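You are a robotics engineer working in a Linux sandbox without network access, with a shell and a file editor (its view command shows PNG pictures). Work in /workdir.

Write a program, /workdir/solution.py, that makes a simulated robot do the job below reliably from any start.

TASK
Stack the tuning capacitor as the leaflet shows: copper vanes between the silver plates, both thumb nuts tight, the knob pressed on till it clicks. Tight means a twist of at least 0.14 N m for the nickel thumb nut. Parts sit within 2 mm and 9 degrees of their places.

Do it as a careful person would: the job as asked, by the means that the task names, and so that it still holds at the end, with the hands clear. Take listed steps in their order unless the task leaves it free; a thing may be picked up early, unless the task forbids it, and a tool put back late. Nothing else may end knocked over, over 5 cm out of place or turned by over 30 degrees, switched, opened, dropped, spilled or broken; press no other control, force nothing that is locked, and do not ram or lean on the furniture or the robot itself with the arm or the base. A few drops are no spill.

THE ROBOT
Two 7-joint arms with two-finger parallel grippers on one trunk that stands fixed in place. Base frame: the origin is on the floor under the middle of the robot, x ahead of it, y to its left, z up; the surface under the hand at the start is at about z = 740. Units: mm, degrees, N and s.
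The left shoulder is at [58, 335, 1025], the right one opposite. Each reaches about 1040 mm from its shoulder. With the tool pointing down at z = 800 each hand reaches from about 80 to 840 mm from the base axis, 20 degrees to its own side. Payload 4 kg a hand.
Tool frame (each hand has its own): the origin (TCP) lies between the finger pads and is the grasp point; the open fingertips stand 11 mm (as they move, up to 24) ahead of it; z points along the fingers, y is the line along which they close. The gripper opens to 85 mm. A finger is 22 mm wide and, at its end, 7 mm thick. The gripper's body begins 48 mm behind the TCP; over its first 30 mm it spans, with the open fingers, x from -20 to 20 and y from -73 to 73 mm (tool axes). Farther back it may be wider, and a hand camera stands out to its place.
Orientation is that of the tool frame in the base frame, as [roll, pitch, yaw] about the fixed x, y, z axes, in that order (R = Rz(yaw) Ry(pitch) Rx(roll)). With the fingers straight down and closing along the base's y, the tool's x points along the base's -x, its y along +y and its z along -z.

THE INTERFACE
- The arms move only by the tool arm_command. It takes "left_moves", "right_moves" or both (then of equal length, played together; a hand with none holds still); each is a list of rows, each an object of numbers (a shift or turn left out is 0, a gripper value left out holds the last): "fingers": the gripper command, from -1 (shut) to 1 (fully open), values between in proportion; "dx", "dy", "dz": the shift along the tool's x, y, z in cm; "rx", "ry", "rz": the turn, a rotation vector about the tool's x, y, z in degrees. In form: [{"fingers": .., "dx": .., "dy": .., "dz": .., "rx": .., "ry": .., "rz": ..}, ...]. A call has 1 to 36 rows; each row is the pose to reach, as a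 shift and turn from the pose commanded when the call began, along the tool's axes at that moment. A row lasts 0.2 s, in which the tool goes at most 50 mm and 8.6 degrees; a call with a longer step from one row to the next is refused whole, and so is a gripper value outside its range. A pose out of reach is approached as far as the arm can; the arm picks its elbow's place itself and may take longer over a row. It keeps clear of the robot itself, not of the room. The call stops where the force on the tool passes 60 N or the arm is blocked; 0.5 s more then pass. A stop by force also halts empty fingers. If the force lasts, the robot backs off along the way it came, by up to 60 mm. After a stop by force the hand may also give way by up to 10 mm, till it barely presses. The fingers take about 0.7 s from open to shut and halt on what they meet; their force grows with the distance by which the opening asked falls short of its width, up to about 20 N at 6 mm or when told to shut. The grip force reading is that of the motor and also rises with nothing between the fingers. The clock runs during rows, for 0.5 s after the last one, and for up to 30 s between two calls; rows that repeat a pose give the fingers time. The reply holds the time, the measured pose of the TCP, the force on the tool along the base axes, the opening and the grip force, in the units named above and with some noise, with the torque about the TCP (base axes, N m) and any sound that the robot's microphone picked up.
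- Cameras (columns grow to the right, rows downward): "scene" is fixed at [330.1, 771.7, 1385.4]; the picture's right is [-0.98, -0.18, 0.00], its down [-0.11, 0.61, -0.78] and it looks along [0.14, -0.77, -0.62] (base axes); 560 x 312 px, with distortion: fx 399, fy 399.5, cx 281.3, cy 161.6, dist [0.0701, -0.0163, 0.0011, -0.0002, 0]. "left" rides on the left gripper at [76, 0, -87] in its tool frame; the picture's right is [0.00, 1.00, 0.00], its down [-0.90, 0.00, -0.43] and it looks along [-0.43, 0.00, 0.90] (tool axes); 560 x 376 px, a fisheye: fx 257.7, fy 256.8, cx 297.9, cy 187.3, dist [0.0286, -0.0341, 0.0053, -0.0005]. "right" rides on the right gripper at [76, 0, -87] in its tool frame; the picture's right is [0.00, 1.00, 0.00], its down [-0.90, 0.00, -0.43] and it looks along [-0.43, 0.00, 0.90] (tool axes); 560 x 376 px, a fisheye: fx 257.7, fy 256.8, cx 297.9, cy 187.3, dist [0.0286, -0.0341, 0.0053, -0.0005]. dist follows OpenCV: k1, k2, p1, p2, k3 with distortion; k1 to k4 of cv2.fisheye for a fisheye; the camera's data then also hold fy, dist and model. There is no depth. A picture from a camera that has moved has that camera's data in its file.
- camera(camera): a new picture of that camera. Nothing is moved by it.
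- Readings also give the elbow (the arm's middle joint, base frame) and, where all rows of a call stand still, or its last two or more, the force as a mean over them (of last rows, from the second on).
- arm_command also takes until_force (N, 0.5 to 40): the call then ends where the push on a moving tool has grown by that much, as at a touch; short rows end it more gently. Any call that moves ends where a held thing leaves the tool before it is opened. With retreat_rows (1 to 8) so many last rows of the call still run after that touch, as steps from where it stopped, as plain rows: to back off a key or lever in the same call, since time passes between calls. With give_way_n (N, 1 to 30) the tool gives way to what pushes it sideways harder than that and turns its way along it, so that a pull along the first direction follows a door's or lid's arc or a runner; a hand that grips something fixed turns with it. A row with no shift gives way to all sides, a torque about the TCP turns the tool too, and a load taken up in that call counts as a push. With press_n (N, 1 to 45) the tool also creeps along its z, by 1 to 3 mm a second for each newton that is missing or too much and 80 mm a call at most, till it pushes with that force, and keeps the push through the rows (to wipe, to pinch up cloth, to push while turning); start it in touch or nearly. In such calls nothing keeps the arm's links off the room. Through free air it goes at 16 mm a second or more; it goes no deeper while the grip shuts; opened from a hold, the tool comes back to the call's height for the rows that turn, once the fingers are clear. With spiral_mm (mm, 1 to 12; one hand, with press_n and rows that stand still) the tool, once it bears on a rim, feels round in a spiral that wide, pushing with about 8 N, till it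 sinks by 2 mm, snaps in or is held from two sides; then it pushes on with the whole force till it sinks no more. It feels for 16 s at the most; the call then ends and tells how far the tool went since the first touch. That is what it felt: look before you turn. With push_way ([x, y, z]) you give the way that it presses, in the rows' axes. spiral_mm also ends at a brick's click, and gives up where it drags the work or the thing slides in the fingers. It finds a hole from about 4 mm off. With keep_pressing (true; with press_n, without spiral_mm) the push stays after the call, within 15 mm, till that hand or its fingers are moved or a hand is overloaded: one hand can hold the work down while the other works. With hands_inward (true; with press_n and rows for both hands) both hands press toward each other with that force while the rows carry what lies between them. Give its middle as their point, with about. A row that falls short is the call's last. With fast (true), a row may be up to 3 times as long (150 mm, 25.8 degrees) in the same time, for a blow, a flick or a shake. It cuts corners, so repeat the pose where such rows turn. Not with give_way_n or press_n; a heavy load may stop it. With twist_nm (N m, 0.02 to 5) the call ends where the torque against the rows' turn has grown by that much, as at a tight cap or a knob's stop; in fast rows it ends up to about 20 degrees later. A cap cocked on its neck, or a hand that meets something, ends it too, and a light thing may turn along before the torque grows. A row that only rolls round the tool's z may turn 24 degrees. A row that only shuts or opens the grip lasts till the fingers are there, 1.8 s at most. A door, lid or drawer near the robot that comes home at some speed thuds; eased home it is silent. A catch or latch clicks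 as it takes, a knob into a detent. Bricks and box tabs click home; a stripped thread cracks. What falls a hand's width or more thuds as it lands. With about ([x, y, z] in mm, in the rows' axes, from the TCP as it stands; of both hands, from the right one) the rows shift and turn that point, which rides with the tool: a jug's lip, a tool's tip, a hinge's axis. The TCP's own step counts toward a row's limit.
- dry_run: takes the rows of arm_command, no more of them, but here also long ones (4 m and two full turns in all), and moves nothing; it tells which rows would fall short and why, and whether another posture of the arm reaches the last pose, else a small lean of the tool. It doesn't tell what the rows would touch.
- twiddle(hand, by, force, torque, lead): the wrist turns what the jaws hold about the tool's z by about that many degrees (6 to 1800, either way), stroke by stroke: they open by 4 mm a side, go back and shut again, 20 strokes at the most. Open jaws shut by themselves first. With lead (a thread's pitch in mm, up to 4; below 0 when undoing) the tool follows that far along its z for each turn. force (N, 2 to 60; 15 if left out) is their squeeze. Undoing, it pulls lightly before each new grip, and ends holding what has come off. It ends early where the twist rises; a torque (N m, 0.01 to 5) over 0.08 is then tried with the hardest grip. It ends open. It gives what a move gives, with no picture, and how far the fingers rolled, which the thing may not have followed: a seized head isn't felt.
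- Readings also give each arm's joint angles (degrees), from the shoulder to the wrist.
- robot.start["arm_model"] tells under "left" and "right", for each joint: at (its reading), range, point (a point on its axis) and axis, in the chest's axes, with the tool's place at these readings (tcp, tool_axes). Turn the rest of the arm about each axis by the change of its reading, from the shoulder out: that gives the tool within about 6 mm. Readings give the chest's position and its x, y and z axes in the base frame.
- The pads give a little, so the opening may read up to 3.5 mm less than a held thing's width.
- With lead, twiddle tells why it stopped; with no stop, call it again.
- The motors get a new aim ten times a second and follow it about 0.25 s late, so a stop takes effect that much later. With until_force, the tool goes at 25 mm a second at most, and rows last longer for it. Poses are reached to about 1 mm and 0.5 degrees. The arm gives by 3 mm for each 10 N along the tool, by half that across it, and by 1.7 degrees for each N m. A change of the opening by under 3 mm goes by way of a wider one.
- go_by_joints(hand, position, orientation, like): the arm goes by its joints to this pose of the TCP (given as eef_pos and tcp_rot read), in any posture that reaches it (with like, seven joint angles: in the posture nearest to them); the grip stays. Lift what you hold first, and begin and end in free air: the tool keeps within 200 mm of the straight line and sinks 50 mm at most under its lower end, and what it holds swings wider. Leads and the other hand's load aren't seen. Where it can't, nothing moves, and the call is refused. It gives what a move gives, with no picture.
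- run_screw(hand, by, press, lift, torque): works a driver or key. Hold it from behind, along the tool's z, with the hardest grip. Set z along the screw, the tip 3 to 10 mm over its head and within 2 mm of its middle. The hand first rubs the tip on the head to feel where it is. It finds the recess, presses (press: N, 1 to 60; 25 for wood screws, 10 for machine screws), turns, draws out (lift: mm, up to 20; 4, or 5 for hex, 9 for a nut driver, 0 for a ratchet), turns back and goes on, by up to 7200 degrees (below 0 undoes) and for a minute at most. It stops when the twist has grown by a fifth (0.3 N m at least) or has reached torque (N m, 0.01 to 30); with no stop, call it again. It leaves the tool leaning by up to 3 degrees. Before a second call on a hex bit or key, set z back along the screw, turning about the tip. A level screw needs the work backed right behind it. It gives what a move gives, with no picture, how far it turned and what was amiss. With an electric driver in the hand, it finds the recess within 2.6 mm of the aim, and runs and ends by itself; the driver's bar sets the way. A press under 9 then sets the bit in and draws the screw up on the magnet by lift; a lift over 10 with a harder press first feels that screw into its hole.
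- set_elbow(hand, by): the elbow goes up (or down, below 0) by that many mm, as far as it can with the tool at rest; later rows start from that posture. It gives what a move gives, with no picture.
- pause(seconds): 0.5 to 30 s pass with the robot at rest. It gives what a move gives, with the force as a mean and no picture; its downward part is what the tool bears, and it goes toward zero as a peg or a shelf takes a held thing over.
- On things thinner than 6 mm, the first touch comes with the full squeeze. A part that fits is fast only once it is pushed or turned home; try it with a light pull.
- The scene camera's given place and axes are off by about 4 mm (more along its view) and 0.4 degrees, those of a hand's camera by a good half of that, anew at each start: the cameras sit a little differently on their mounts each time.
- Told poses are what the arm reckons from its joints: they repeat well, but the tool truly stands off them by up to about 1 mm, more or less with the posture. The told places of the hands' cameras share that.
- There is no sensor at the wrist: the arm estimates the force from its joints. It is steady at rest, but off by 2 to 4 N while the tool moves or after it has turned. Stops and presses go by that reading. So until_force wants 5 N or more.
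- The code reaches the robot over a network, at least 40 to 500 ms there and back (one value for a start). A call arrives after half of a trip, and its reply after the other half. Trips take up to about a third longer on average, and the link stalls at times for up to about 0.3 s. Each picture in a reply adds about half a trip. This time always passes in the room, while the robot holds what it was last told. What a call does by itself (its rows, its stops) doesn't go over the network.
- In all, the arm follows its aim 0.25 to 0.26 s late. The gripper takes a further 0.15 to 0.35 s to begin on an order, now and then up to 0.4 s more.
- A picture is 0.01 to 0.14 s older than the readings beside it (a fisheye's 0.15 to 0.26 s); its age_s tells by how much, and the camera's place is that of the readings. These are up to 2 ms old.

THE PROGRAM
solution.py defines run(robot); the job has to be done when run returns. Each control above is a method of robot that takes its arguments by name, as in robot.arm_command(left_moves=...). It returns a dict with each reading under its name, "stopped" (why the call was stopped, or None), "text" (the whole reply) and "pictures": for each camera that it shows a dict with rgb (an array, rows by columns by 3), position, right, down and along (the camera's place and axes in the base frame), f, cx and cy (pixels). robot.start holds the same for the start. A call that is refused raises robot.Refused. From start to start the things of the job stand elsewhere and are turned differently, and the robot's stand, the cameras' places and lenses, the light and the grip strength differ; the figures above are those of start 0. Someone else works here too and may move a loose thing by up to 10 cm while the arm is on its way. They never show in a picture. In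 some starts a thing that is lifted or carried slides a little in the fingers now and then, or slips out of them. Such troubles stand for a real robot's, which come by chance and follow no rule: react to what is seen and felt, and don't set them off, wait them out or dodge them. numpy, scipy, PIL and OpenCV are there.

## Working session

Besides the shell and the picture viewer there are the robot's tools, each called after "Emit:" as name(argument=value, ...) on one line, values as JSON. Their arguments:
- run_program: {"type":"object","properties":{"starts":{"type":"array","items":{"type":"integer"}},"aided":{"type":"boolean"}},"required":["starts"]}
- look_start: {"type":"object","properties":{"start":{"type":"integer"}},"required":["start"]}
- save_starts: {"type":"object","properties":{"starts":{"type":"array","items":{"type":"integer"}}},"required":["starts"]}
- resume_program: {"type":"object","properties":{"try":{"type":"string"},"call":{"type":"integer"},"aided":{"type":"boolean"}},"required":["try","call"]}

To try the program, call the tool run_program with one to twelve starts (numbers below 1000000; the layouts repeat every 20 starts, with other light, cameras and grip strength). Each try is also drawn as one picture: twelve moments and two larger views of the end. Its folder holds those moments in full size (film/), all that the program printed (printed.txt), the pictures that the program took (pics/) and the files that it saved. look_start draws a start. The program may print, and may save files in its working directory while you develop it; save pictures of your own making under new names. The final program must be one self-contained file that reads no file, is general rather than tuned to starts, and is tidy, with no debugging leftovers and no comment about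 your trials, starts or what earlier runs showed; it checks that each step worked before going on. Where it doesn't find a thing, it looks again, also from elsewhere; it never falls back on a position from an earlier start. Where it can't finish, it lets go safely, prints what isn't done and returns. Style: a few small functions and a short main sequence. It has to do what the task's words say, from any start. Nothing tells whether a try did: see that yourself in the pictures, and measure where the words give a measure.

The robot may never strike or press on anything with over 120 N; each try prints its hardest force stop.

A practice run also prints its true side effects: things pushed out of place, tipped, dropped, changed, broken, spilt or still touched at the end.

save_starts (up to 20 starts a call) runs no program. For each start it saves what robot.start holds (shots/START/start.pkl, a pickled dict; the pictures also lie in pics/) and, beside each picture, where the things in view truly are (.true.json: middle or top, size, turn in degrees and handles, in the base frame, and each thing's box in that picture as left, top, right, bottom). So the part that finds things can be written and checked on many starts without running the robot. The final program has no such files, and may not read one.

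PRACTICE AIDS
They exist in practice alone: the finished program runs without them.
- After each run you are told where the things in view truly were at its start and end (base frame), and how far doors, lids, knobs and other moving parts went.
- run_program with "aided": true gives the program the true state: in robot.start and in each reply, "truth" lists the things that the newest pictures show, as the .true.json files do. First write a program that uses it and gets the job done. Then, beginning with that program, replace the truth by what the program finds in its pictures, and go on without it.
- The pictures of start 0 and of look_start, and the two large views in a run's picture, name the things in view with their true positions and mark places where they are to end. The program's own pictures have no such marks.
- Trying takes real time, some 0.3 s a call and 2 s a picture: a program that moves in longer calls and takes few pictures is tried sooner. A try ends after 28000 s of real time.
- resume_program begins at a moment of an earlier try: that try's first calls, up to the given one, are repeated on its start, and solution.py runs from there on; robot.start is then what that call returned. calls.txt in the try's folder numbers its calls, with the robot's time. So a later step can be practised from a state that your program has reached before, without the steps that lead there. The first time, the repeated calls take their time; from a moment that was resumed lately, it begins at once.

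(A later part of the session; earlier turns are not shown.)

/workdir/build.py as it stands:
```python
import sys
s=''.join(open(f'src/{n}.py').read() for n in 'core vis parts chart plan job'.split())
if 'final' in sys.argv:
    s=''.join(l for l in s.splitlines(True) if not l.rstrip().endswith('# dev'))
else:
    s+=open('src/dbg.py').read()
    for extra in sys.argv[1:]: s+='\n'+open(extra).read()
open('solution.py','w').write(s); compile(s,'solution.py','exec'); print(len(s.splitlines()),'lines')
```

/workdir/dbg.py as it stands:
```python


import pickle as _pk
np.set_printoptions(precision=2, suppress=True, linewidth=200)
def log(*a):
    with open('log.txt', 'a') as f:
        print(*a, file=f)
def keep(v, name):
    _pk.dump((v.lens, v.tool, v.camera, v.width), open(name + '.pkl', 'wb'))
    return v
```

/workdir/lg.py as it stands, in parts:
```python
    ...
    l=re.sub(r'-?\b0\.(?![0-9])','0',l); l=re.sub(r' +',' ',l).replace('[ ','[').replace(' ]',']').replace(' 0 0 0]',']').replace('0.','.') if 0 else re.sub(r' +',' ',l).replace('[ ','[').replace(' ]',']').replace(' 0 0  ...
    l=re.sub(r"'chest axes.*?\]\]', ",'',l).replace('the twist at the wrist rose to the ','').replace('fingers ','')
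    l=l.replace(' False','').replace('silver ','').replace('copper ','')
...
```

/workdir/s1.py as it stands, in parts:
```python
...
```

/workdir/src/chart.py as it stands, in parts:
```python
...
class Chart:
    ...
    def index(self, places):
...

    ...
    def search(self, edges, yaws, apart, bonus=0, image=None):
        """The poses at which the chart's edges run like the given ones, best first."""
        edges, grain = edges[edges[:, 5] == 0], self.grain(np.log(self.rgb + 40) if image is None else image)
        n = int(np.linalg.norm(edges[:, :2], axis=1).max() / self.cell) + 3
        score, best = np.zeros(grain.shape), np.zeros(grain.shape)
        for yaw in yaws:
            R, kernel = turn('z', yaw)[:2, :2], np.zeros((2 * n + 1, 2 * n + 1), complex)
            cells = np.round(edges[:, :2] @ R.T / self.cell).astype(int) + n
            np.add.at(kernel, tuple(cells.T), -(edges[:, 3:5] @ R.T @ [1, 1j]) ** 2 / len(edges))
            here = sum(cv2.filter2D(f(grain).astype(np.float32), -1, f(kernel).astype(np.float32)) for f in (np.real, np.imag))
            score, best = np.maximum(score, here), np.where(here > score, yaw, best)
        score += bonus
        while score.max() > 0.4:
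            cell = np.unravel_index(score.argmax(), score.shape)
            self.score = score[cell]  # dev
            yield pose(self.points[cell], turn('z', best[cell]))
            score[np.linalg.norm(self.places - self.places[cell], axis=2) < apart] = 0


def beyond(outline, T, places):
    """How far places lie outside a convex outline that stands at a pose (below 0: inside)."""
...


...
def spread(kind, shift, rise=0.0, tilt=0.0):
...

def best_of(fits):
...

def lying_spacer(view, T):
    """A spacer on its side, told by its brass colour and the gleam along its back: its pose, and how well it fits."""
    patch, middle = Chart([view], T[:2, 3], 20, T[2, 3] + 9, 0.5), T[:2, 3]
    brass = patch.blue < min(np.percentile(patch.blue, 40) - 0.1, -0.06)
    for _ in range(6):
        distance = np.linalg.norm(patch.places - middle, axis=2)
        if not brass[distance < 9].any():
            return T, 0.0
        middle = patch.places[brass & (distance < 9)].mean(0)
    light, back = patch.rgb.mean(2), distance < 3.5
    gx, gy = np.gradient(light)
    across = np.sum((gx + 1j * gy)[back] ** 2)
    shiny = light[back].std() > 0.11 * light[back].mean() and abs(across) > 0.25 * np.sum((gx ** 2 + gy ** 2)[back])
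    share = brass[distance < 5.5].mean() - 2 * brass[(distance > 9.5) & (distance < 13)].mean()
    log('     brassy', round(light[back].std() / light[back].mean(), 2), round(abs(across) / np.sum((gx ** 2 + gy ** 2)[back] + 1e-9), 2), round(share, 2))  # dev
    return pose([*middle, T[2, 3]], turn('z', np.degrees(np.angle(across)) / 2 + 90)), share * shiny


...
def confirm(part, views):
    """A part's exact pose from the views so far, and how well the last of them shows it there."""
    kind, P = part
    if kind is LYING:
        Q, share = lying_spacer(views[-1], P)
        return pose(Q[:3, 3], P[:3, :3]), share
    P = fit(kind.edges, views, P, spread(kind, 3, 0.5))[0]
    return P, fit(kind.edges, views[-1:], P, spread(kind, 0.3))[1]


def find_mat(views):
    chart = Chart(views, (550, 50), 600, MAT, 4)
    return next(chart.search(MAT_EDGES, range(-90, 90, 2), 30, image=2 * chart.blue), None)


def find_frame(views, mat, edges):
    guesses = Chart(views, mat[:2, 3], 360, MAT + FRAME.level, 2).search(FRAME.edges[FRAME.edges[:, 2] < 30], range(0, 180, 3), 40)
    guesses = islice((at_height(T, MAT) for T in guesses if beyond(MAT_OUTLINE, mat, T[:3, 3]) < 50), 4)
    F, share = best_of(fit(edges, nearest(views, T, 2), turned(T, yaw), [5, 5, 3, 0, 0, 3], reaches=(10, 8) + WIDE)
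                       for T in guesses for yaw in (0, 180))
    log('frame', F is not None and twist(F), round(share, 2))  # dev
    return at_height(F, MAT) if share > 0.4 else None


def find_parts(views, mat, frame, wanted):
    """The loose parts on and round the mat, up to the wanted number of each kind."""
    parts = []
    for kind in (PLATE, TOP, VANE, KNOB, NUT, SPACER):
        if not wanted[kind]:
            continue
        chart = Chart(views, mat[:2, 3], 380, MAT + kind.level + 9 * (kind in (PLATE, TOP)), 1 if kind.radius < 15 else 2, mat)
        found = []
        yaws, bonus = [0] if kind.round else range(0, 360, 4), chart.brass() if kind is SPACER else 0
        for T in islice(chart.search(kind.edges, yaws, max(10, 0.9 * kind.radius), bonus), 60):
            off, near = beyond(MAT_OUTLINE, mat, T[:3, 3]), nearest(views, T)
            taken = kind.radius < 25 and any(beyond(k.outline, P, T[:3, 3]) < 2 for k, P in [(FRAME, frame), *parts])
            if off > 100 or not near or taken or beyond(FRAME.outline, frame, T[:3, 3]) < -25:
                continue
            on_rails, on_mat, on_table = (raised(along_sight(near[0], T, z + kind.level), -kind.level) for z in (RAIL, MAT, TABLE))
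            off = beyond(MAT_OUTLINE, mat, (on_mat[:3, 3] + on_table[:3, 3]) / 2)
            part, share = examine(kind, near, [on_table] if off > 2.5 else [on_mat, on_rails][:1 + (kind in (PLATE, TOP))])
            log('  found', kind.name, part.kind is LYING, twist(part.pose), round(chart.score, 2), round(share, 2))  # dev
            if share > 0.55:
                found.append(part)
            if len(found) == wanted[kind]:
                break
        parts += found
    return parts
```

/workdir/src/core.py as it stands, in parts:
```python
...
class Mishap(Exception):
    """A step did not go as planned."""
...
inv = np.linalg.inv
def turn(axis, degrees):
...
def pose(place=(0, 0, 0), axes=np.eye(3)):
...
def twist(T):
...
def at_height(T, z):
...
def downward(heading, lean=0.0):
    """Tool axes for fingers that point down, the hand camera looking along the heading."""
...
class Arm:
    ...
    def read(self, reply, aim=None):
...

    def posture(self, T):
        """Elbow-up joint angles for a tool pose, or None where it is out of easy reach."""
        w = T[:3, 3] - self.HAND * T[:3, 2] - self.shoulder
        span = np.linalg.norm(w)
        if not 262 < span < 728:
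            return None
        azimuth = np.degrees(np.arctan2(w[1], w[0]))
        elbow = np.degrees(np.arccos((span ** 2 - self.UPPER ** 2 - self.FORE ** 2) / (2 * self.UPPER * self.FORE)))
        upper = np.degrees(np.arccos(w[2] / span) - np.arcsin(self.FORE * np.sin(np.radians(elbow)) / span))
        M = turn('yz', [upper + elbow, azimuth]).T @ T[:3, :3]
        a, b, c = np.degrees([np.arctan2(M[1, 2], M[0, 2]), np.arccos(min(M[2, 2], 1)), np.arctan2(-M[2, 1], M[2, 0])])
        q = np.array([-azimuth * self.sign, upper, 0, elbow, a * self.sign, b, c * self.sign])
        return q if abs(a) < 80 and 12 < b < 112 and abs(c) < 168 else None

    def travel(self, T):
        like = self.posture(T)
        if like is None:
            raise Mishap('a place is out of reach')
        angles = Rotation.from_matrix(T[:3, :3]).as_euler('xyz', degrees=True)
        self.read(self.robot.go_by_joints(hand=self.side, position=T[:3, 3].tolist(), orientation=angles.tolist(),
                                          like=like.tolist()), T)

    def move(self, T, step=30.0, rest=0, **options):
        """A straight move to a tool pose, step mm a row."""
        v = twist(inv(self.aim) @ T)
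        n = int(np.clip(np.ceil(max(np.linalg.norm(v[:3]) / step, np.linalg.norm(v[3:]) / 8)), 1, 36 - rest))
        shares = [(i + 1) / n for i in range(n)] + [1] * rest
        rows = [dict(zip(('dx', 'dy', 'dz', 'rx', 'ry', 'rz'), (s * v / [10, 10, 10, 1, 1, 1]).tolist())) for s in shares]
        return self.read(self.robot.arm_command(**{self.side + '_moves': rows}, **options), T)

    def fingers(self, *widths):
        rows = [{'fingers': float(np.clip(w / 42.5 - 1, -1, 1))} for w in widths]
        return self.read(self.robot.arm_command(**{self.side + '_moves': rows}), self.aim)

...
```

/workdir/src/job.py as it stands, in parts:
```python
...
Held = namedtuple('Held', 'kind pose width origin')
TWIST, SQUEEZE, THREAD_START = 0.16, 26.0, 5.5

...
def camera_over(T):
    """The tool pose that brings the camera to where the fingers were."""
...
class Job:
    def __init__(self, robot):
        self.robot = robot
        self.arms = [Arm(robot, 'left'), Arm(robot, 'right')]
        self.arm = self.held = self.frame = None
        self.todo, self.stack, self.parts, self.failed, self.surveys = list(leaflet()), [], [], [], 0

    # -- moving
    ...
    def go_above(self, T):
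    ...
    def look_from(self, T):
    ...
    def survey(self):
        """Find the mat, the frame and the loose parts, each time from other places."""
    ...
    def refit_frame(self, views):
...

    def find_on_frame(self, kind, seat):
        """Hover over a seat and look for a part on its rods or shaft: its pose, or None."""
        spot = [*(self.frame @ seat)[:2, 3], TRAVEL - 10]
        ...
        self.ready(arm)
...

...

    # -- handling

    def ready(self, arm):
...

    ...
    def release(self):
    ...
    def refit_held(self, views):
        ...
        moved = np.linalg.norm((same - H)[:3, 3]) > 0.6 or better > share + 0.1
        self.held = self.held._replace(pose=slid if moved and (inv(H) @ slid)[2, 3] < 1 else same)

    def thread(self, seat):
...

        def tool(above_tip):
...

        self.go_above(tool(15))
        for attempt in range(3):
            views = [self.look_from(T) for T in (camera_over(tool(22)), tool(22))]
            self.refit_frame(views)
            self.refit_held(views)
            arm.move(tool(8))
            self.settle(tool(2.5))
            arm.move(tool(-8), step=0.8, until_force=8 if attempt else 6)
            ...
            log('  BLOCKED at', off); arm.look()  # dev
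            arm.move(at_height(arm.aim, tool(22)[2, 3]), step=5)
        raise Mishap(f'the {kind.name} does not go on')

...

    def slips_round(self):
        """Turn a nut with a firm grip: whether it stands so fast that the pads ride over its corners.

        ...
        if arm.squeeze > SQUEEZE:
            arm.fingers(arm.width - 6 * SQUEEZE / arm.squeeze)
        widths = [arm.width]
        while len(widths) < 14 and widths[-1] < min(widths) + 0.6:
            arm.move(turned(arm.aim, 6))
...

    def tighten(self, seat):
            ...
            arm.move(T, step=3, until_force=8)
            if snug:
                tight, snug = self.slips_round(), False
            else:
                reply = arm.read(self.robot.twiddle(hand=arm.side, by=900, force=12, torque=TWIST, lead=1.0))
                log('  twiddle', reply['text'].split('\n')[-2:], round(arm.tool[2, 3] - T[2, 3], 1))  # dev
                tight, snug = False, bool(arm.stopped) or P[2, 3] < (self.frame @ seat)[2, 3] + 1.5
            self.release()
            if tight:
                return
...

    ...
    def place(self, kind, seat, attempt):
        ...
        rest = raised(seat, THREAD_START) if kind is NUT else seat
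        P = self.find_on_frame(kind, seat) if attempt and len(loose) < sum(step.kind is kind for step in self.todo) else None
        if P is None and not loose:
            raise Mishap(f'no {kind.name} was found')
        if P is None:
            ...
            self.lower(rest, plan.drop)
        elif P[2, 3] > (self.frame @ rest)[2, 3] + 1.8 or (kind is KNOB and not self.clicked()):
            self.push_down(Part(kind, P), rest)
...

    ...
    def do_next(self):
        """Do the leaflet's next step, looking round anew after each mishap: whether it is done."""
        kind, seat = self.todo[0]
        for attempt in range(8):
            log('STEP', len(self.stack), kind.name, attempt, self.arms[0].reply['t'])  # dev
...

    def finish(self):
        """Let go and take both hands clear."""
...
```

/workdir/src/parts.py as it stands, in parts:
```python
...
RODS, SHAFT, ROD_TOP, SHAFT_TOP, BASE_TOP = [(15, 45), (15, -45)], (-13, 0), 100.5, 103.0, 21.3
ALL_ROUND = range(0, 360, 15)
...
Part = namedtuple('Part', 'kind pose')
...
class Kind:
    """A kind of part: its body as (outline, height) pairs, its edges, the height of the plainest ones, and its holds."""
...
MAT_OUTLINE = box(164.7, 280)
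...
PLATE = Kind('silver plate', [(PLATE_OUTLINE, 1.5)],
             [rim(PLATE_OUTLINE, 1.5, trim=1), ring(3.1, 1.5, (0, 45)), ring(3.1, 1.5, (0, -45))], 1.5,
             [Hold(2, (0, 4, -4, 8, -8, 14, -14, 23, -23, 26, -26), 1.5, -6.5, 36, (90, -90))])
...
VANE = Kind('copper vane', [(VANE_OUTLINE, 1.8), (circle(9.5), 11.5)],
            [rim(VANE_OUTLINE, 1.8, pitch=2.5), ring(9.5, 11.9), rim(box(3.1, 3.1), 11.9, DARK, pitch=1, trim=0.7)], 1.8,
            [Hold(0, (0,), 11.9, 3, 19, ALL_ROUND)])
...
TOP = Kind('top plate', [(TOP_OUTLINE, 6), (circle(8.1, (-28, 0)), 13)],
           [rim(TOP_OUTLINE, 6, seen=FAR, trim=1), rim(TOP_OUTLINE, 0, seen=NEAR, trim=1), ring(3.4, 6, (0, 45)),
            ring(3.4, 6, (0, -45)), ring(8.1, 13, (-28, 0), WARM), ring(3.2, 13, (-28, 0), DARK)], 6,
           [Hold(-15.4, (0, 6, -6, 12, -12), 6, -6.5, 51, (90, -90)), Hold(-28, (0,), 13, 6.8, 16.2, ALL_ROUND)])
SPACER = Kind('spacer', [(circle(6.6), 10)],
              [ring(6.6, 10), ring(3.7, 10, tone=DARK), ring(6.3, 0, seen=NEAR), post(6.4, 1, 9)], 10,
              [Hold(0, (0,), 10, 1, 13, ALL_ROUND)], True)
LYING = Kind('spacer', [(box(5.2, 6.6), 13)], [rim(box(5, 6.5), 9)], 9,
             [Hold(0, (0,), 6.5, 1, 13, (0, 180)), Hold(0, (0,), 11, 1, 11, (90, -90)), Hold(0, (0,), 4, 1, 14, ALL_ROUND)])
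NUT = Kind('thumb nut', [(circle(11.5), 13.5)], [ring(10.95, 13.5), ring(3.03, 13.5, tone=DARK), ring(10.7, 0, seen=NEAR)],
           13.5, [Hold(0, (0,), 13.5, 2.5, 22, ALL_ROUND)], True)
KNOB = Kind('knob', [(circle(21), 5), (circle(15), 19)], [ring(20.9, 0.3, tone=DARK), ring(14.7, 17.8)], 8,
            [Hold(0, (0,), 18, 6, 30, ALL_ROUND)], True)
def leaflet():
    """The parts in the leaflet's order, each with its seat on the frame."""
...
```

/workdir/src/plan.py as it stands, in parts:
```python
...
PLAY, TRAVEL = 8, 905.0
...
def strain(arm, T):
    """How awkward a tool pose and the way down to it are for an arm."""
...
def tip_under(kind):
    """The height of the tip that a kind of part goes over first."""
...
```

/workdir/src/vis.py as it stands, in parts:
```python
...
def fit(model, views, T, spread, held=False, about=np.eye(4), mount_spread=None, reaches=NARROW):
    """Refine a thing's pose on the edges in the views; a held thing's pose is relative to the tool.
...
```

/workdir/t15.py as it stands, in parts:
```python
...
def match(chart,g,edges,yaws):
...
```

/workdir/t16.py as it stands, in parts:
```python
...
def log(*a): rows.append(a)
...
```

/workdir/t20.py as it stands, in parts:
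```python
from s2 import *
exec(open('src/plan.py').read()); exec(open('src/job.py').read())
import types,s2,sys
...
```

```bash
cd /workdir && cat t16.py; ls runs | sed 's/_start.*//' | uniq -c | tr '\n' ' '; python - <<'EOF'
import glob,re,collections
D=collections.defaultdict(list)
for f in glob.glob('runs/01[36]_start*/log.txt'):
    first=0
    for l in open(f):
        if l.startswith('STEP'): first+=1
        m=re.match(r'  found (.*) (True|False) \[.*\] (\S+) (\S+)',l)
        if m and first==1: D[m[1]+m[2][0]].append((float(m[3]),float(m[4])))
for k,v in D.items():
    ok=[x for x in v if x[1]>.55]
    print(k,len(v),len(ok),'lowscore',sorted(ok)[:4],'lowshare',sorted(ok,key=lambda x:x[1])[:4])
EOF
```

```text
import pickle,time,glob,sys,json
from dev import *
def trace(a): pass
for f in 'core vis parts chart'.split(): exec(open('src/'+f+'.py').read())
def truth(s):
    th=[]
    for f in glob.glob(f'shots/{s%20}/**/*.true.json',recursive=True):
        for t in json.load(open(f))['things']:
            if not any(t['name']==u['name'] and t['centre']==u['centre'] for u in th): th.append(t)
    return th
rows=[]
def log(*a): rows.append(a)
VS=pickle.load(open('vs.pkl','rb'))
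def scene(s):
    vs=[View(*a) for a in VS[s]]
    M=find_mat([load(View,f'runs/012_start{s}/001_over.pkl')]); M=fit(MAT_EDGES,vs,M,[6,6,0,0,0,2],reaches=(10,8)+WIDE)[0]
    F=find_frame(vs,M,np.vstack([FRAME.edges,COLLAR_EDGES]))
    return vs,M,F,find_parts(vs,M,F,Counter(p.kind for p in leaflet()))
if __name__=='__main__':
  out={}
  for s in VS:
    rows.clear(); t=time.time(); vs,M,F,parts=scene(s)
    br=[round(float(r[1]),2) for r in rows if 'brassy' in r[0]]; rows[:]=[r for r in rows if 'brassy' not in r[0]]
    out[s]=(M,F,[([PLATE,VANE,TOP,KNOB,NUT,SPACER,LYING].index(p.kind),p.pose) for p in parts])
    print(s,round(time.time()-t),'frame',rows[0][2],[sum(p.kind is k for p in parts) for k in (PLATE,VANE,TOP,KNOB,NUT,SPACER,LYING)],'rej',sum(r[5]<=.55 for r in rows[1:]),'min',min(r[5] for r in rows[1:] if r[5]>.55),'minscore',min(r[4] for r in rows[1:] if r[5]>.55 and r[1]=='spacer'),br)
    for t in truth(s):
        if t['name']=='brass spacer':
            p=min((p for p in parts if p.kind in (SPACER,LYING)),key=lambda p:np.linalg.norm(p.pose[:2,3]-t['centre'][:2]))
            d=carry(p.pose,[0,0,p.kind.solids[0][1]/2])-t['centre']
            if np.abs(d).max()>1.6 or (t['tilt']==90)!=(p.kind is LYING) or t['tilt']==90: print('    truth',t['centre'],t['tilt'],d.round(1),p.kind is LYING,round((yaw_of(p.pose)-t['yaw'])%180-90))
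  pickle.dump(out,open('sc.pkl','wb'))
      1 002       1 003       1 004       2 005       1 006       1 007       1 008       1 009       1 010       1 011      10 012       4 013       4 014       3 015      10 016 silver plateF 56 56 lowscore [(0.91, 0.88), (0.92, 0.97), (0.92, 0.97), (0.93, 0.87)] lowshare [(0.95, 0.85), (0.94, 0.87), (0.94, 0.87), (0.95, 0.87)]
top plateF 14 14 lowscore [(0.76, 0.91), (0.81, 0.84), (0.81, 0.87), (0.81, 0.93)] lowshare [(0.81, 0.84), (0.81, 0.87), (0.82, 0.91), (0.76, 0.91)]
copper vaneF 42 42 lowscore [(0.63, 0.92), (0.66, 0.93), (0.67, 0.86), (0.67, 0.92)] lowshare [(0.77, 0.79), (0.75, 0.84), (0.69, 0.86), (0.67, 0.86)]
knobF 24 13 lowscore [(0.82, 0.73), (0.83, 0.66), (0.83, 0.76), (0.83, 0.79)] lowshare [(0.83, 0.66), (0.85, 0.67), (0.82, 0.73), (0.83, 0.76)]
thumb nutF 37 26 lowscore [(0.95, 0.84), (0.95, 0.88), (0.96, 0.77), (0.96, 0.8)] lowshare [(0.96, 0.77), (0.96, 0.8), (0.96, 0.81), (0.97, 0.82)]
spacerF 92 92 lowscore [(0.9, 0.82), (0.94, 0.79), (0.95, 0.84), (0.97, 0.95)] lowshare [(1.44, 0.73), (1.35, 0.74), (1.3, 0.75), (1.42, 0.75)]
spacerT 25 20 lowscore [(0.77, 0.69), (0.84, 0.69), (0.88, 0.78), (0.93, 0.78)] lowshare [(1.04, 0.67), (0.84, 0.69), (0.77, 0.69), (0.99, 0.71)]
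```

```bash
cd /workdir && for s in 30 31 33 34 36; do echo "== $s $(grep -m1 '  held' runs/016_start$s/log.txt | awk '{print $NF}')"; grep "slips\|twiddle" runs/016_start$s/log.txt | sed "s/.*chest axes.*\]\]', //; s/the twist at the wrist //" | cut -c1-200 | head -7; done
```

```text
== 30 32.4
  twiddle ['fingers rolled: 900.0', 'strokes: 6'] -1.7
  twiddle ['strokes: 5', 'stopped: rose to the torque asked for'] -0.2
  slips [21.6, 21.3, 21.6, 21.9, 21.9, 21.9, 21.6, 21.6, 21.6, 21.9, 21.9, 21.6, 21.3, 21.6] 17.2
  twiddle ['strokes: 2', 'stopped: rose to the torque asked for'] -0.4
  slips [21.9, 21.6, 21.3, 21.6, 21.9, 21.9, 21.6, 21.3, 21.6, 21.9, 21.9, 21.6, 21.3, 21.6] 13.7
  twiddle ['strokes: 2', 'stopped: rose to the torque asked for'] -0.2
  slips [21.9, 21.6, 21.3, 21.6, 21.9, 21.9, 21.6, 21.3, 21.6, 21.9, 21.9, 21.6, 21.3, 21.6] 13.7
== 31 37.4
  twiddle ['fingers rolled: 900.0', 'strokes: 6'] -1.0
  twiddle ['fingers rolled: 900.0', 'strokes: 6'] -1.4
  twiddle ['strokes: 5', 'stopped: rose to the torque asked for'] -0.2
  slips [21.5, 21.2, 21.5, 22.0] 17.1
  twiddle ['fingers rolled: 900.0', 'strokes: 6'] -1.5
  twiddle ['fingers rolled: 900.0', 'strokes: 6'] -3.0
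  twiddle ['strokes: 5', 'stopped: rose to the torque asked for'] -1.5
== 33 34.2
  twiddle ['fingers rolled: 900.0', 'strokes: 6'] -2.7
  twiddle ['fingers rolled: 900.0', 'strokes: 6'] -1.8
  twiddle ['strokes: 4', 'stopped: rose to the torque asked for'] -0.9
  slips [22.0, 21.6, 21.2, 21.6, 22.0] 18.1
  twiddle ['fingers rolled: 900.0', 'strokes: 6'] -1.7
  twiddle ['fingers rolled: 900.0', 'strokes: 6'] -2.2
  twiddle ['strokes: 4', 'stopped: rose to the torque asked for'] -0.6
== 34 24.2
  twiddle ['fingers rolled: 900.0', 'strokes: 6'] -2.1
  twiddle ['strokes: 5', 'stopped: rose to the torque asked for'] -1.1
  slips [22.0, 21.6, 21.2, 21.6, 21.6, 22.0] 24.1
  twiddle ['fingers rolled: 900.0', 'strokes: 6'] -2.9
  twiddle ['fingers rolled: 900.0', 'strokes: 6'] -2.4
  twiddle ['strokes: 4', 'stopped: rose to the torque asked for'] -0.8
  slips [21.2, 21.2, 21.2, 21.6, 21.6, 22.0] 23.8
== 36 36.1
  twiddle ['fingers rolled: 900.0', 'strokes: 6'] -2.7
  twiddle ['fingers rolled: 900.0', 'strokes: 6'] -2.9
  twiddle ['strokes: 4', 'stopped: rose to the torque asked for'] -0.6
  slips [22.1, 22.1, 21.6, 21.6, 21.6, 22.1, 22.1, 21.6, 21.2, 21.6, 22.1] 15.7
  twiddle ['fingers rolled: 900.0', 'strokes: 6'] -1.7
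  twiddle ['fingers rolled: 900.0', 'strokes: 6'] -2.7
  twiddle ['strokes: 4', 'stopped: rose to the torque asked for'] -1.0
```

```bash
cd /workdir && python - <<'EOF'
import glob,re,collections
import numpy as np
def nums(s): return np.array([float(x) for x in re.findall(r'-?\d+\.?\d*(?:e-?\d+)?',s)])
for f in sorted(glob.glob('runs/01[36]_start*/log.txt')):
    for l in open(f):
        if l.startswith('STEP'): st=' '.join(l.split()[1:-2]); 
        if l.startswith('  same'):
            x=nums(l); same,sh,slid,b=x[:6],x[6],x[7:13],x[13]
            if sh<0.55 or np.linalg.norm(same[:3])>0.6 or b>sh+0.1: print(f[5:-8],st,same.round(1)[[0,1,2,5]],sh,slid.round(1),b)
        if 'BLOCKED' in l or 'SPIRAL' in l: print(f[5:-8],st,l.strip())
EOF
```

```text
013_start0 2 spacer [-0.1  0.2  0.   0. ] 0.57 [-0.   0.   0.1 -1.2 -2.9 -0. ] 0.72
013_start0 6 spacer [-0.1  0.1  0.  -0. ] 0.52 [-0.   0.   0.  -2.1 -0.8  0. ] 0.64
013_start0 9 spacer [-0.1  0.   0.  -0. ] 0.49 [-0.  -0.   0.  -0.6 -2.4  0. ] 0.56
013_start0 14 spacer [ 0.   0.1 -0.  -0. ] 0.26 [-0.   0.1 -0.1 -2.2 -4.7  0. ] 0.54
013_start0 16 thumb nut [ 0.1  0.1 -0.   0. ] 0.48 [-0.  -0.   0.5  4.6  4.5 -0. ] 0.37
013_start0 16 thumb nut BLOCKED at -1.5811359897875263
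013_start0 16 thumb nut [-0.   0.1  0.   0. ] 0.25 [ 0.   0.  -1.8  1.3  1.6  0. ] 0.67
013_start0 16 thumb nut BLOCKED at -3.344984084132193
013_start0 16 thumb nut BLOCKED at -3.683847334084021
013_start0 16 thumb nut BLOCKED at -3.6272748535245682
013_start0 17 thumb nut [ 0.2  0.2  0.  -0. ] 0.54 [ 0.1  0.   0.2 -0.2  1.6 -0. ] 0.53
013_start18 0 silver plate [-0.  -0.3  0.1 -0.3] 0.74 [ 0.   0.1  1.6  0.7 -0.1 -0.2] 0.89
013_start18 1 spacer [ 0.  0. -0.  0.] 0.44 [-0.   0.  -0.4 -0.9 -2.7 -0. ] 0.48
013_start18 5 spacer [-0.1  0.   0.  -0. ] 0.51 [-0.  -0.  -0.3 -1.  -2.6 -0. ] 0.56
013_start18 6 spacer [ 0.1 -0.  -0.  -0. ] 0.43 [ 0.  -0.  -0.4 -0.5 -1.4 -0. ] 0.51
013_start18 8 silver plate [-0.2 -0.5  0.  -0.1] 0.51 [-0.2 -0.3 -2.3 -4.1 -0.2 -0.3] 0.7
013_start18 9 spacer [-0.2 -0.   0.   0. ] 0.2 [ 0.   0.   1.4 -3.6 -0.6  0. ] 0.83
013_start18 18 knob [-0.2 -0.   0.   0. ] 0.56 [ 0.  -0.2  4.4  5.7 10.2  0. ] 0.67
013_start18 18 knob BLOCKED at -2.2767415300122593
013_start18 18 knob BLOCKED at -2.0707948690921967
013_start18 18 knob BLOCKED at -2.7663165604441247
013_start2 0 silver plate [ 0.2  0.1 -0.   0.1] 0.51 [ 0.1 -0.3 -2.   0.6 -2.8 -0.5] 0.88
013_start2 1 spacer [0. 0. 0. 0.] 0.52 [-0.  -0.  -0.2 -1.6 -0.   0. ] 0.53
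013_start2 1 spacer BLOCKED at -3.7016822035027417
013_start2 1 spacer [-0.  0.  0.  0.] 0.49 [-0.  -0.  -0.2 -1.5 -0.3  0. ] 0.56
013_start2 1 spacer BLOCKED at -4.0198091338503446
013_start2 1 spacer [ 0.  -0.1 -0.   0. ] 0.5 [-0.  -0.  -0.4 -1.6  0.2  0. ] 0.51
013_start2 1 spacer BLOCKED at -3.704027205649936
013_start3 2 spacer [-0.  0.  0. -0.] 0.51 [ 0.   0.  -0.4 -1.3 -1.8 -0. ] 0.53
013_start3 5 spacer [-0.1  0.   0.  -0. ] 0.53 [-0.  -0.  -0.1 -0.7 -3.   0. ] 0.66
013_start3 6 spacer [-0.2  0.2  0.   0. ] 0.56 [ 0.   0.   0.1 -2.  -2.   0. ] 0.69
013_start3 10 spacer [-0.1  0.2  0.  -0. ] 0.57 [ 0.   0.   0.  -2.4 -1.6 -0. ] 0.68
013_start3 11 copper vane [-0.2  0.3  0.  -0.1] 0.43 [-0.   0.3  0.4 -1.7  0.8 -3. ] 0.67
013_start3 12 silver plate [-0.2 -0.3 -0.   0.3] 0.44 [-0.3  0.1 -5.6  8.1  3.   0.3] 0.76
013_start3 14 spacer [-0.3  0.   0.  -0. ] 0.52 [-0.   0.   0.6  0.   2.  -0. ] 0.42
016_start21 0 silver plate [-0.6  0.2  0.1 -0. ] 0.87 [-0.5  0.3  0.8 -0.3 -0.   0.8] 0.84
016_start22 10 spacer [-0.3 -0.1  0.  -0. ] 0.46 [ 0.1  0.   1.  -0.  -1.2 -0. ] 0.72
016_start26 8 silver plate [-0.3 -0.1 -0.  -0.6] 0.4 [ 0.5  0.2 -7.4 12.8 -0.   1.3] 0.71
016_start26 8 silver plate BLOCKED at [ 0.96 -1.6  -0.12]
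016_start26 8 silver plate [0.1 0.1 0.  0. ] 0.36 [-0.6  0.5 -5.   8.2 -0.4 -1. ] 0.56
016_start26 10 spacer [-0. -0.  0.  0.] 0.09 [ 0.1  0.   1.9  0.  -1.8 -0. ] 0.53
016_start29 5 spacer [-0.2  0.1  0.   0. ] 0.38 [ 0.2 -0.1  0.7 -1.5 -2.6 -0. ] 0.61
016_start30 2 spacer [-0.  0.  0. -0.] 0.53 [ 0.2 -0.2 -0.  -1.6 -1.5  0. ] 0.55
016_start30 9 spacer [-0.1 -0.1  0.   0. ] 0.53 [ 0.2 -0.1  0.3 -0.5 -1.9  0. ] 0.63
016_start30 13 spacer [-0.1 -0.   0.   0. ] 0.51 [ 0.2 -0.1  0.4 -0.5 -1.8  0. ] 0.67
016_start31 1 spacer [ 0.2 -0.1 -0.  -0. ] 0.41 [ 0.1 -0.1 -1.  -1.  -1.8 -0. ] 0.55
016_start31 5 spacer [ 0.1 -0.2 -0.   0. ] 0.53 [ 0.1 -0.  -0.7 -1.9 -1.9  0. ] 0.53
016_start31 15 top plate [-0.4  0.6  0.1 -0. ] 0.8 [-0.4  0.5  0.3  0.1  0.  -0. ] 0.8
016_start31 18 knob [-0.3 -0.   0.  -0. ] 0.44 [-0.1  0.   0.6  0.3 -0.4  0. ] 0.47
016_start33 1 spacer [-0. -0.  0.  0.] 0.67 [ 0.2 -0.1  0.2 -1.2 -2.1  0. ] 0.78
016_start33 7 copper vane [0.1 0.1 0.  0. ] 0.71 [-0.1  0.   0.4  0.1  0.2  0.7] 0.81
016_start33 18 knob [ 0.   0.2  0.  -0. ] 0.48 [-0.1  0.3  0.3  0.6  0.6 -0. ] 0.47
016_start34 1 spacer [-0.1  0.1  0.  -0. ] 0.56 [ 0.1 -0.1  0.4 -1.4 -2.3 -0. ] 0.81
016_start34 5 spacer [ 0.2 -0.1 -0.  -0. ] 0.52 [ 0.2 -0.2 -0.4 -1.2 -2.2 -0. ] 0.65
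016_start34 6 spacer [ 0.2  0.  -0.   0. ] 0.5 [ 0.3  0.  -0.8 -0.  -2.6  0. ] 0.54
016_start34 18 knob [ 0.2 -0.2 -0.   0. ] 0.53 [ 0.2 -0.2  0.  -0.  -0.  -0. ] 0.53
016_start36 1 spacer [ 0.  -0.1 -0.   0. ] 0.46 [ 0.1 -0.1 -0.  -1.  -1.8  0. ] 0.55
016_start36 2 spacer [-0.2  0.   0.  -0. ] 0.4 [ 0.2 -0.   0.4 -0.7 -2.6  0. ] 0.55
016_start36 5 spacer BLOCKED at [-0.4   0.15 -2.36]
016_start36 5 spacer [-0.  0.  0.  0.] 0.57 [ 0.2  0.   0.3  0.  -1.1 -0. ] 0.7
016_start36 6 spacer [-0.1  0.1  0.  -0. ] 0.47 [ 0.2  0.   0.1 -0.  -2.4  0. ] 0.53
016_start36 10 spacer [ 0.2 -0.2 -0.   0. ] 0.42 [ 0.3 -0.2 -0.4 -1.8 -3.1 -0. ] 0.61
016_start36 13 spacer [-0.   0.1  0.  -0. ] 0.35 [ 0.3 -0.2  0.4 -1.9 -3.3 -0. ] 0.59
016_start36 15 top plate [-0.2  0.1  0.  -0. ] 0.8 [-0.4  0.   0.4  0.5  0.  -0. ] 0.95
016_start36 16 thumb nut [-0.2  0.4  0.   0. ] 0.53 [ 0.2 -0.2  0.6 -2.  -2.   0. ] 0.66
016_start36 18 knob [-0.2 -0.1  0.   0. ] 0.38 [-0.6  0.5 -0.3  2.3  2.3  0. ] 0.37
```

```bash
cd /workdir && awk '/^STEP 8 /{f=1} /^STEP 9 /{f=0} f' runs/016_start26/trace.txt | awk '/plan True/{g=1} g' | cut -c1-150 | sed 's/  */ /g' | head -60
```

```text
 plan True [584. 263. 760.] l c1.2 w36 ov8.0 at[ 2. 23.] h90/l0>h90/l0 drop3.4 v88
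 . 598.9 l [585.6 285.8 905.8] w 85.2 F [-0.6 0. 0.7] 
 . 600.2 l [585.6 285.7 905.6] w 44.4 F [ 0.2 -1.1 1.1] 
 . 602.0 l [585.6 286. 801.9] w 44.4 F [-1. 1.3 -0.7] 
 view 89
 near [ 0.09 -0.25 0.63 0. 0. -0.15] 0.99
 . 602.8 l [585.5 285.8 791.9] w 44.4 F [-1.9 1.1 1.3] 
 . 605.0 l [585.7 285.6 777.6] w 44.4 F [-0.6 -1.4 -0.3] 
 . 606.1 l [585.6 285.6 777.5] w 36.0 F [ 0.3 -0.9 -0.9] 
 view 90
 held [ 0.11 0.06 -0.01 -0. 0. -0.03] 0.96 width 36.0 21.0
 . 607.2 l [585.7 286. 787.7] w 36.0 F [1.1 0.4 0.6] 
 . 608.7 l [585.8 286.1 905.7] w 36.0 F [ 1.7 -0.5 0. ] 
 . 610.5 l [523.3 108.4 905.3] w 36.0 F [ 1.2 2.3 -1.5] 
 . 612.0 l [522.8 184.3 890.5] w 36.0 F [0.3 0.7 0.6] 
 view 91
 . 613.7 l [523.5 114.3 890. ] w 36.0 F [ 1.2 10.2 1. ] 
 view 92
 frame [-0.16 -0.58 -0.22 0. 0. -0.27] 0.76
 same [-0.34 -0.14 -0.02 -0. 0. -0.63] 0.4 slid [ 0.49 0.23 -7.38 12.84 -0.05 1.34] 0.71
 . 614.7 l [523.7 110.2 877.4] w 36.0 F [ 2.1 6.8 -0.5] 
 . 615.7 l [523.9 110.9 873.1] w 36.0 F [0.9 8.6 2.7] 
 . 616.4 l [523.7 110.7 873.2] w 36.0 F [ 1. 8.7 -1.7] 
 . 617.4 l [524.1 110.7 872.7] w 36.0 F [-0.7 8.1 1.7] 
 . 618.1 l [524.1 110.5 872.8] w 36.0 F [-1.6 7.7 0. ] 
 . 619.1 l [524.1 110.5 872.5] w 36.0 F [-1. 8.8 0.8] 
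 . 619.8 l [523.9 110.4 873.1] w 36.0 F [0. 8.4 0.3] 
 . 620.8 l [523.9 110.4 872.8] w 36.0 F [-1.4 8.9 -0.2] 
 . 621.5 l [523.6 110.3 873. ] w 36.0 F [-1.5 6.7 -0.1] 
 . 624.4 l [524.2 110.3 869.5] w 36.0 F [ 2. 2.7 -0.1] stopped in row 11 (left hand): the force on the tool changed by as much as was asked; th
 BLOCKED at [ 0.96 -1.6 -0.12]
 view 93
 . 626.0 l [524. 109.8 892.1] w 36.0 F [ 2.3 0.4 -1.7] 
 . 627.6 l [525. 186.1 891. ] w 36.0 F [ 1.5 -1.3 -1.6] 
 view 94
 . 629.2 l [522.9 111.9 891.6] w 36.0 F [ 2.1 1.1 -1.4] 
 view 95
 frame [ 7.67 -10.23 0.52 0. 0. -8.2 ] 0.79
 same [ 0.1 0.08 0. 0. -0. 0.02] 0.36 slid [-0.56 0.53 -5. 8.2 -0.4 -1.03] 0.56
 . 630.4 l [535.6 101.9 879.3] w 36.0 F [ 2. -0.6 -0.9] 
 . 631.4 l [535.8 101.3 873.3] w 36.0 F [2.8 0.2 0.1] 
 . 632.1 l [535.8 101.3 874.9] w 36.0 F [1.1 0.3 0.1] 
 . 633.1 l [535.5 101.4 873.7] w 36.0 F [ 2.6 0.3 -0.3] 
 . 636.4 l [535.7 101.8 863.6] w 36.0 F [-1.7 0.1 1.8] 
 . 639.4 l [535.4 101.8 829.5] w 36.0 F [ 0.2 -0.9 -2.3] 
 down 4.1 3.4 
 . 640.7 l [535.5 101.9 829.6] w 45.2 F [ 0.5 0. -3. ] 
 . 641.7 l [535.8 101.7 840. ] w 45.2 F [ 0.4 0.3 -2.5] 
 . 643.0 l [535.4 101.2 905.6] w 45.2 F [ 0.4 0.2 -3. ] 
 . 644.1 l [535.1 101.6 894.6] w 45.2 F [ 0.2 -0.4 -3.1] 
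 view 96
 seated [-0.15 -0.22 0.5 0. 0. 0.32] 0.67
```

```bash
cd /workdir && python s1.py 16 26 3 0.8 90 91 92 93 94 95
```

```text
(no output)
```

View /workdir/v/s.png

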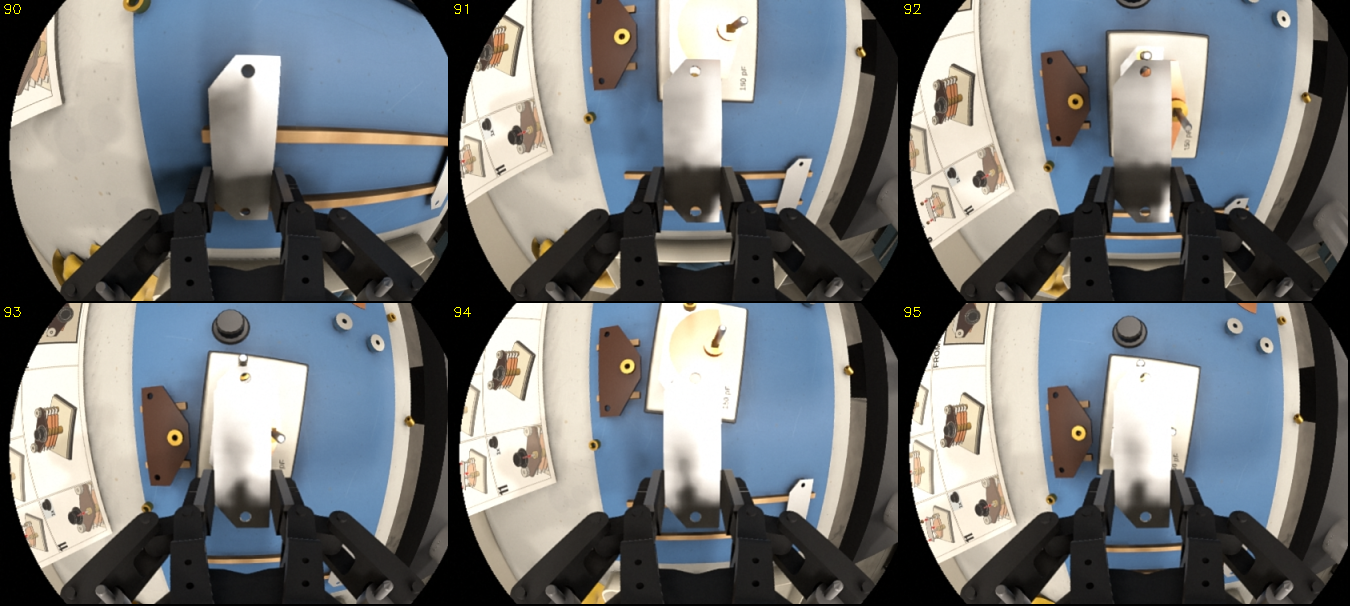

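```bash
cd /workdir && cp -r src old3 && python - <<'EOF'
import re
def sub(f,a,b,n=1):
    s=open(f).read(); assert s.count(a)>=1,(f,a); open(f,'w').write(s.replace(a,b) if n==0 else s.replace(a,b,n))
c='src/core.py'
sub(c,'''    def posture(self, T):''','''    def call(self, control, aim=None, **arguments):
        """Use one of the robot's controls; a refused call may have moved the arm, so it is read anew."""
        try:
            return self.read(control(**arguments), aim)
        except self.robot.Refused as refusal:
            self.read(self.robot.pause(seconds=0.5), self.aim)
            raise Mishap(f'refused: {refusal}') from None

    def posture(self, T):''')
sub(c,'''        self.read(self.robot.go_by_joints(hand=self.side, position=T[:3, 3].tolist(), orientation=angles.tolist(),
                                          like=like.tolist()), T)''','''        self.call(self.robot.go_by_joints, T, hand=self.side, position=T[:3, 3].tolist(), orientation=angles.tolist(),
                  like=like.tolist())''')
sub(c,'''        return self.read(self.robot.arm_command(**{self.side + '_moves': rows}, **options), T)''','''        self.call(self.robot.arm_command, T, **{self.side + '_moves': rows}, **options)''')
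sub(c,'''    def fingers(self, *widths):
        rows = [{'fingers': float(np.clip(w / 42.5 - 1, -1, 1))} for w in widths]
        return self.read(self.robot.arm_command(**{self.side + '_moves': rows}), self.aim)''','''    def fingers(self, width):
        rows = [{'fingers': float(np.clip(width / 42.5 - 1, -1, 1))}]
        self.call(self.robot.arm_command, self.aim, **{self.side + '_moves': rows})''')
h='src/chart.py'
sub(h,'''def lying_spacer(view, T):
    """A spacer on its side, told by its brass colour and the gleam along its back: its pose, and how well it fits."""''','''def lying_spacer(view, T, gleam=True):
    """A spacer on its side, told by its brass colour and the gleam along its back: its pose, and how well it fits."""''')
sub(h,"share * shiny\n","share * (shiny or not gleam)\n")
sub(h,"lying_spacer(views[-1], P)","lying_spacer(views[-1], P, gleam=False)")
sub(h,'''        """The poses at which the chart's edges run like the given ones, best first."""''','''        """The poses at which the chart's edges run like the given ones, best first, each with its score."""''')
sub(h,'''            self.score = score[cell]  # dev
            yield pose(self.points[cell], turn('z', best[cell]))''','''            yield pose(self.points[cell], turn('z', best[cell])), score[cell]''')
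sub(h,"image=2 * chart.blue), None)","image=2 * chart.blue), [None])[0]")
sub(h,"for T in guesses if beyond(MAT_OUTLINE","for T, _ in guesses if beyond(MAT_OUTLINE")
sub(h,"for T in islice(chart.search(kind","for T, score in islice(chart.search(kind")
sub(h,"round(chart.score, 2)","round(score, 2)")
sub(h,"            if share > 0.55:\n                found","            if share > 0.55 and share + score > 1.38:\n                found")
j='src/job.py'
sub(j,"0.16, 26.0, 5.5","0.16, 28.0, 5.5")
sub(j,"        self.arm = self.held = self.frame = None\n","        self.arm = self.held = self.frame = None\n        self.brought = False\n")
s=open(j).read()
a=s.index('    def find_on_frame'); b=s.index('    # -- handling')
s=s[:a]+'''    def look_on_frame(self, kind, seat, poses):
        """Look from some tool poses for a part on its rods or shaft, on its seat or above: its pose, or None."""
        views = [self.look_from(T) for T in poses]
        self.refit_frame(views)
        guesses = [self.frame @ at_height(seat, z) for z in np.arange(seat[2, 3], tip_under(kind), 3)]
        fits = [fit(kind.edges, views, T, spread(kind, 0.5, 3)) for T in guesses]
        P, share = best_of((P, share) for P, share in fits if P[2, 3] > guesses[0][2, 3] - 4)
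        log('  on frame', P is not None and twist(inv(self.frame @ seat) @ P), round(share, 2))  # dev
        return P if share > 0.42 else None

    def find_on_frame(self, kind, seat):
        """Hover over a seat with the handier arm and look for a part there."""
        spot = [*(self.frame @ seat)[:2, 3], TRAVEL - 10]
        choices = [(arm, pose(spot, downward(heading))) for arm in self.arms for heading in ALL_ROUND]
        arm, T = min(choices, key=lambda choice: strain(*choice) + 0.4 * (choice[0] is not self.arm))
        self.ready(arm)
        self.go_above(T)
        arm.fingers(50)
        return self.look_on_frame(kind, seat, (camera_over(T), T))

    def seated(self, kind, seat):
        """Look whether the part that was just let go lies on its seat."""
        P = self.look_on_frame(kind, seat, (self.arm.aim, camera_over(self.arm.aim)))
        return P is not None and P[2, 3] < (self.frame @ seat)[2, 3] + 3.5

'''+s[b:]
open(j,'w').write(s)
sub(j,'''        self.held = self.held._replace(pose=slid if moved and (inv(H) @ slid)[2, 3] < 1 else same)''','''        likely = (inv(H) @ slid)[2, 3] < 1 or better > share + 0.25
        self.held = self.held._replace(pose=slid if moved and likely else same)''')
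sub(j,'''        self.go_above(tool(15))
        for attempt in range(3):
            views = [self.look_from(T) for T in (camera_over(tool(22)), tool(22))]''','''        hover, self.brought = 20 + 0.3 * kind.radius, True
        self.go_above(tool(hover + 10))
        for attempt in range(3):
            views = [self.look_from(T) for T in (camera_over(tool(hover)), tool(hover))]''')
sub(j,"            arm.move(tool(8))\n","            arm.move(tool(hover - 4))\n            arm.move(tool(8))\n")
sub(j,"tool(22)[2, 3]), step=5)","tool(hover)[2, 3]), step=5)")
sub(j,"arm.width - 6 * SQUEEZE / arm.squeeze","arm.width - 1.5 - 6 * SQUEEZE / arm.squeeze")
sub(j,"min(widths) + 0.6","min(widths) + 0.55",0)
sub(j,'''            if snug:
                tight, snug = self.slips_round(), False
            else:
                reply = arm.read(self.robot.twiddle(hand=arm.side, by=900, force=12, torque=TWIST, lead=1.0))
                log('  twiddle', reply['text'].split('\\n')[-2:], round(arm.tool[2, 3] - T[2, 3], 1))  # dev
                tight, snug = False, bool(arm.stopped) or P[2, 3] < (self.frame @ seat)[2, 3] + 1.5
            self.release()''','''            tight = snug and self.slips_round()
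            snug = not snug and self.run_down()
            self.release()''')
sub(j,'''    def slips_round(self):''','''    def run_down(self):
        """Turn a nut down its rod for some turns: whether the twist rose."""
        with suppress(Mishap):
            self.arm.call(self.robot.twiddle, hand=self.arm.side, by=900, force=12, torque=TWIST, lead=1.0)
        log('  twiddle', self.arm.reply['text'].split('\\n')[-2:])  # dev
        return bool(self.arm.stopped)

    def slips_round(self):''')
sub(j,'''        P = self.find_on_frame(kind, seat) if attempt and len(loose) < sum(step.kind is kind for step in self.todo) else None
        if P is None and not loose:
            raise Mishap(f'no {kind.name} was found')''','''        P = self.find_on_frame(kind, seat) if self.brought else None
        one_short = self.brought and len(loose) < sum(step.kind is kind for step in self.todo)
        if P is None and (not loose or (one_short and attempt < 4)):
            raise Mishap(f'a {kind.name} is missing')''')
sub(j,"[2, 3] + 1.8 or (kind","[2, 3] + 3 or (kind")
sub(j,'''        kind, seat = self.todo[0]
''','''        (kind, seat), self.brought = self.todo[0], False
''')
EOF
grep -n "snug" src/job.py
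```

```text
303:        snug = False
312:            tight = snug and self.slips_round()
313:            snug = not snug and self.run_down()
```

```bash
cd /workdir && python - <<'EOF'
def sub(f,a,b):
    s=open(f).read(); assert s.count(a)==1,(f,a); open(f,'w').write(s.replace(a,b))
j='src/job.py'
sub(j,"            arm.move(tool(hover - 4))\n","")
sub(j,"snug = not snug and self.run_down()","snug = not snug and (self.run_down() or P[2, 3] < (self.frame @ seat)[2, 3] + 1.5)")
EOF
cat > x_lying.py <<'EOF'
def run(robot):
    """Dev: only the awkward spacers, stacked straight on the collars."""
    job = Job(robot)
    job.survey()
    odd = [p for p in job.parts if p.kind is LYING]
    job.todo = [Part(SPACER, pose([*RODS[i % 2], 31.8 + 10 * (i // 2)])) for i in range(8)]
    global find_parts
    plain = find_parts
    def find_parts(views, mat, frame, wanted):
        parts = plain(views, mat, frame, Counter(step.kind for step in list(leaflet())[:0]) + wanted + Counter({PLATE: 4, VANE: 3, TOP: 1, KNOB: 1, NUT: 2}))
        return parts
    real = Job.place
    def place(self, kind, seat, attempt):
        lying = [p for p in self.parts if p.kind is LYING]
        if lying:
            keepers = [p for p in self.parts if p.kind is SPACER]
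            for p in keepers:
                self.parts[[q is p for q in self.parts].index(True)] = Part(Kind('other', SPACER.solids, [SPACER.edges], 10), p.pose)
        return real(self, kind, seat, attempt)
    Job.place = place
    for _ in odd:
        if not job.do_next():
            break
    job.finish()
    print('lying', len(odd), 'done', len(job.stack))
EOF
python build.py x_lying.py
```

```text
1163 lines
```

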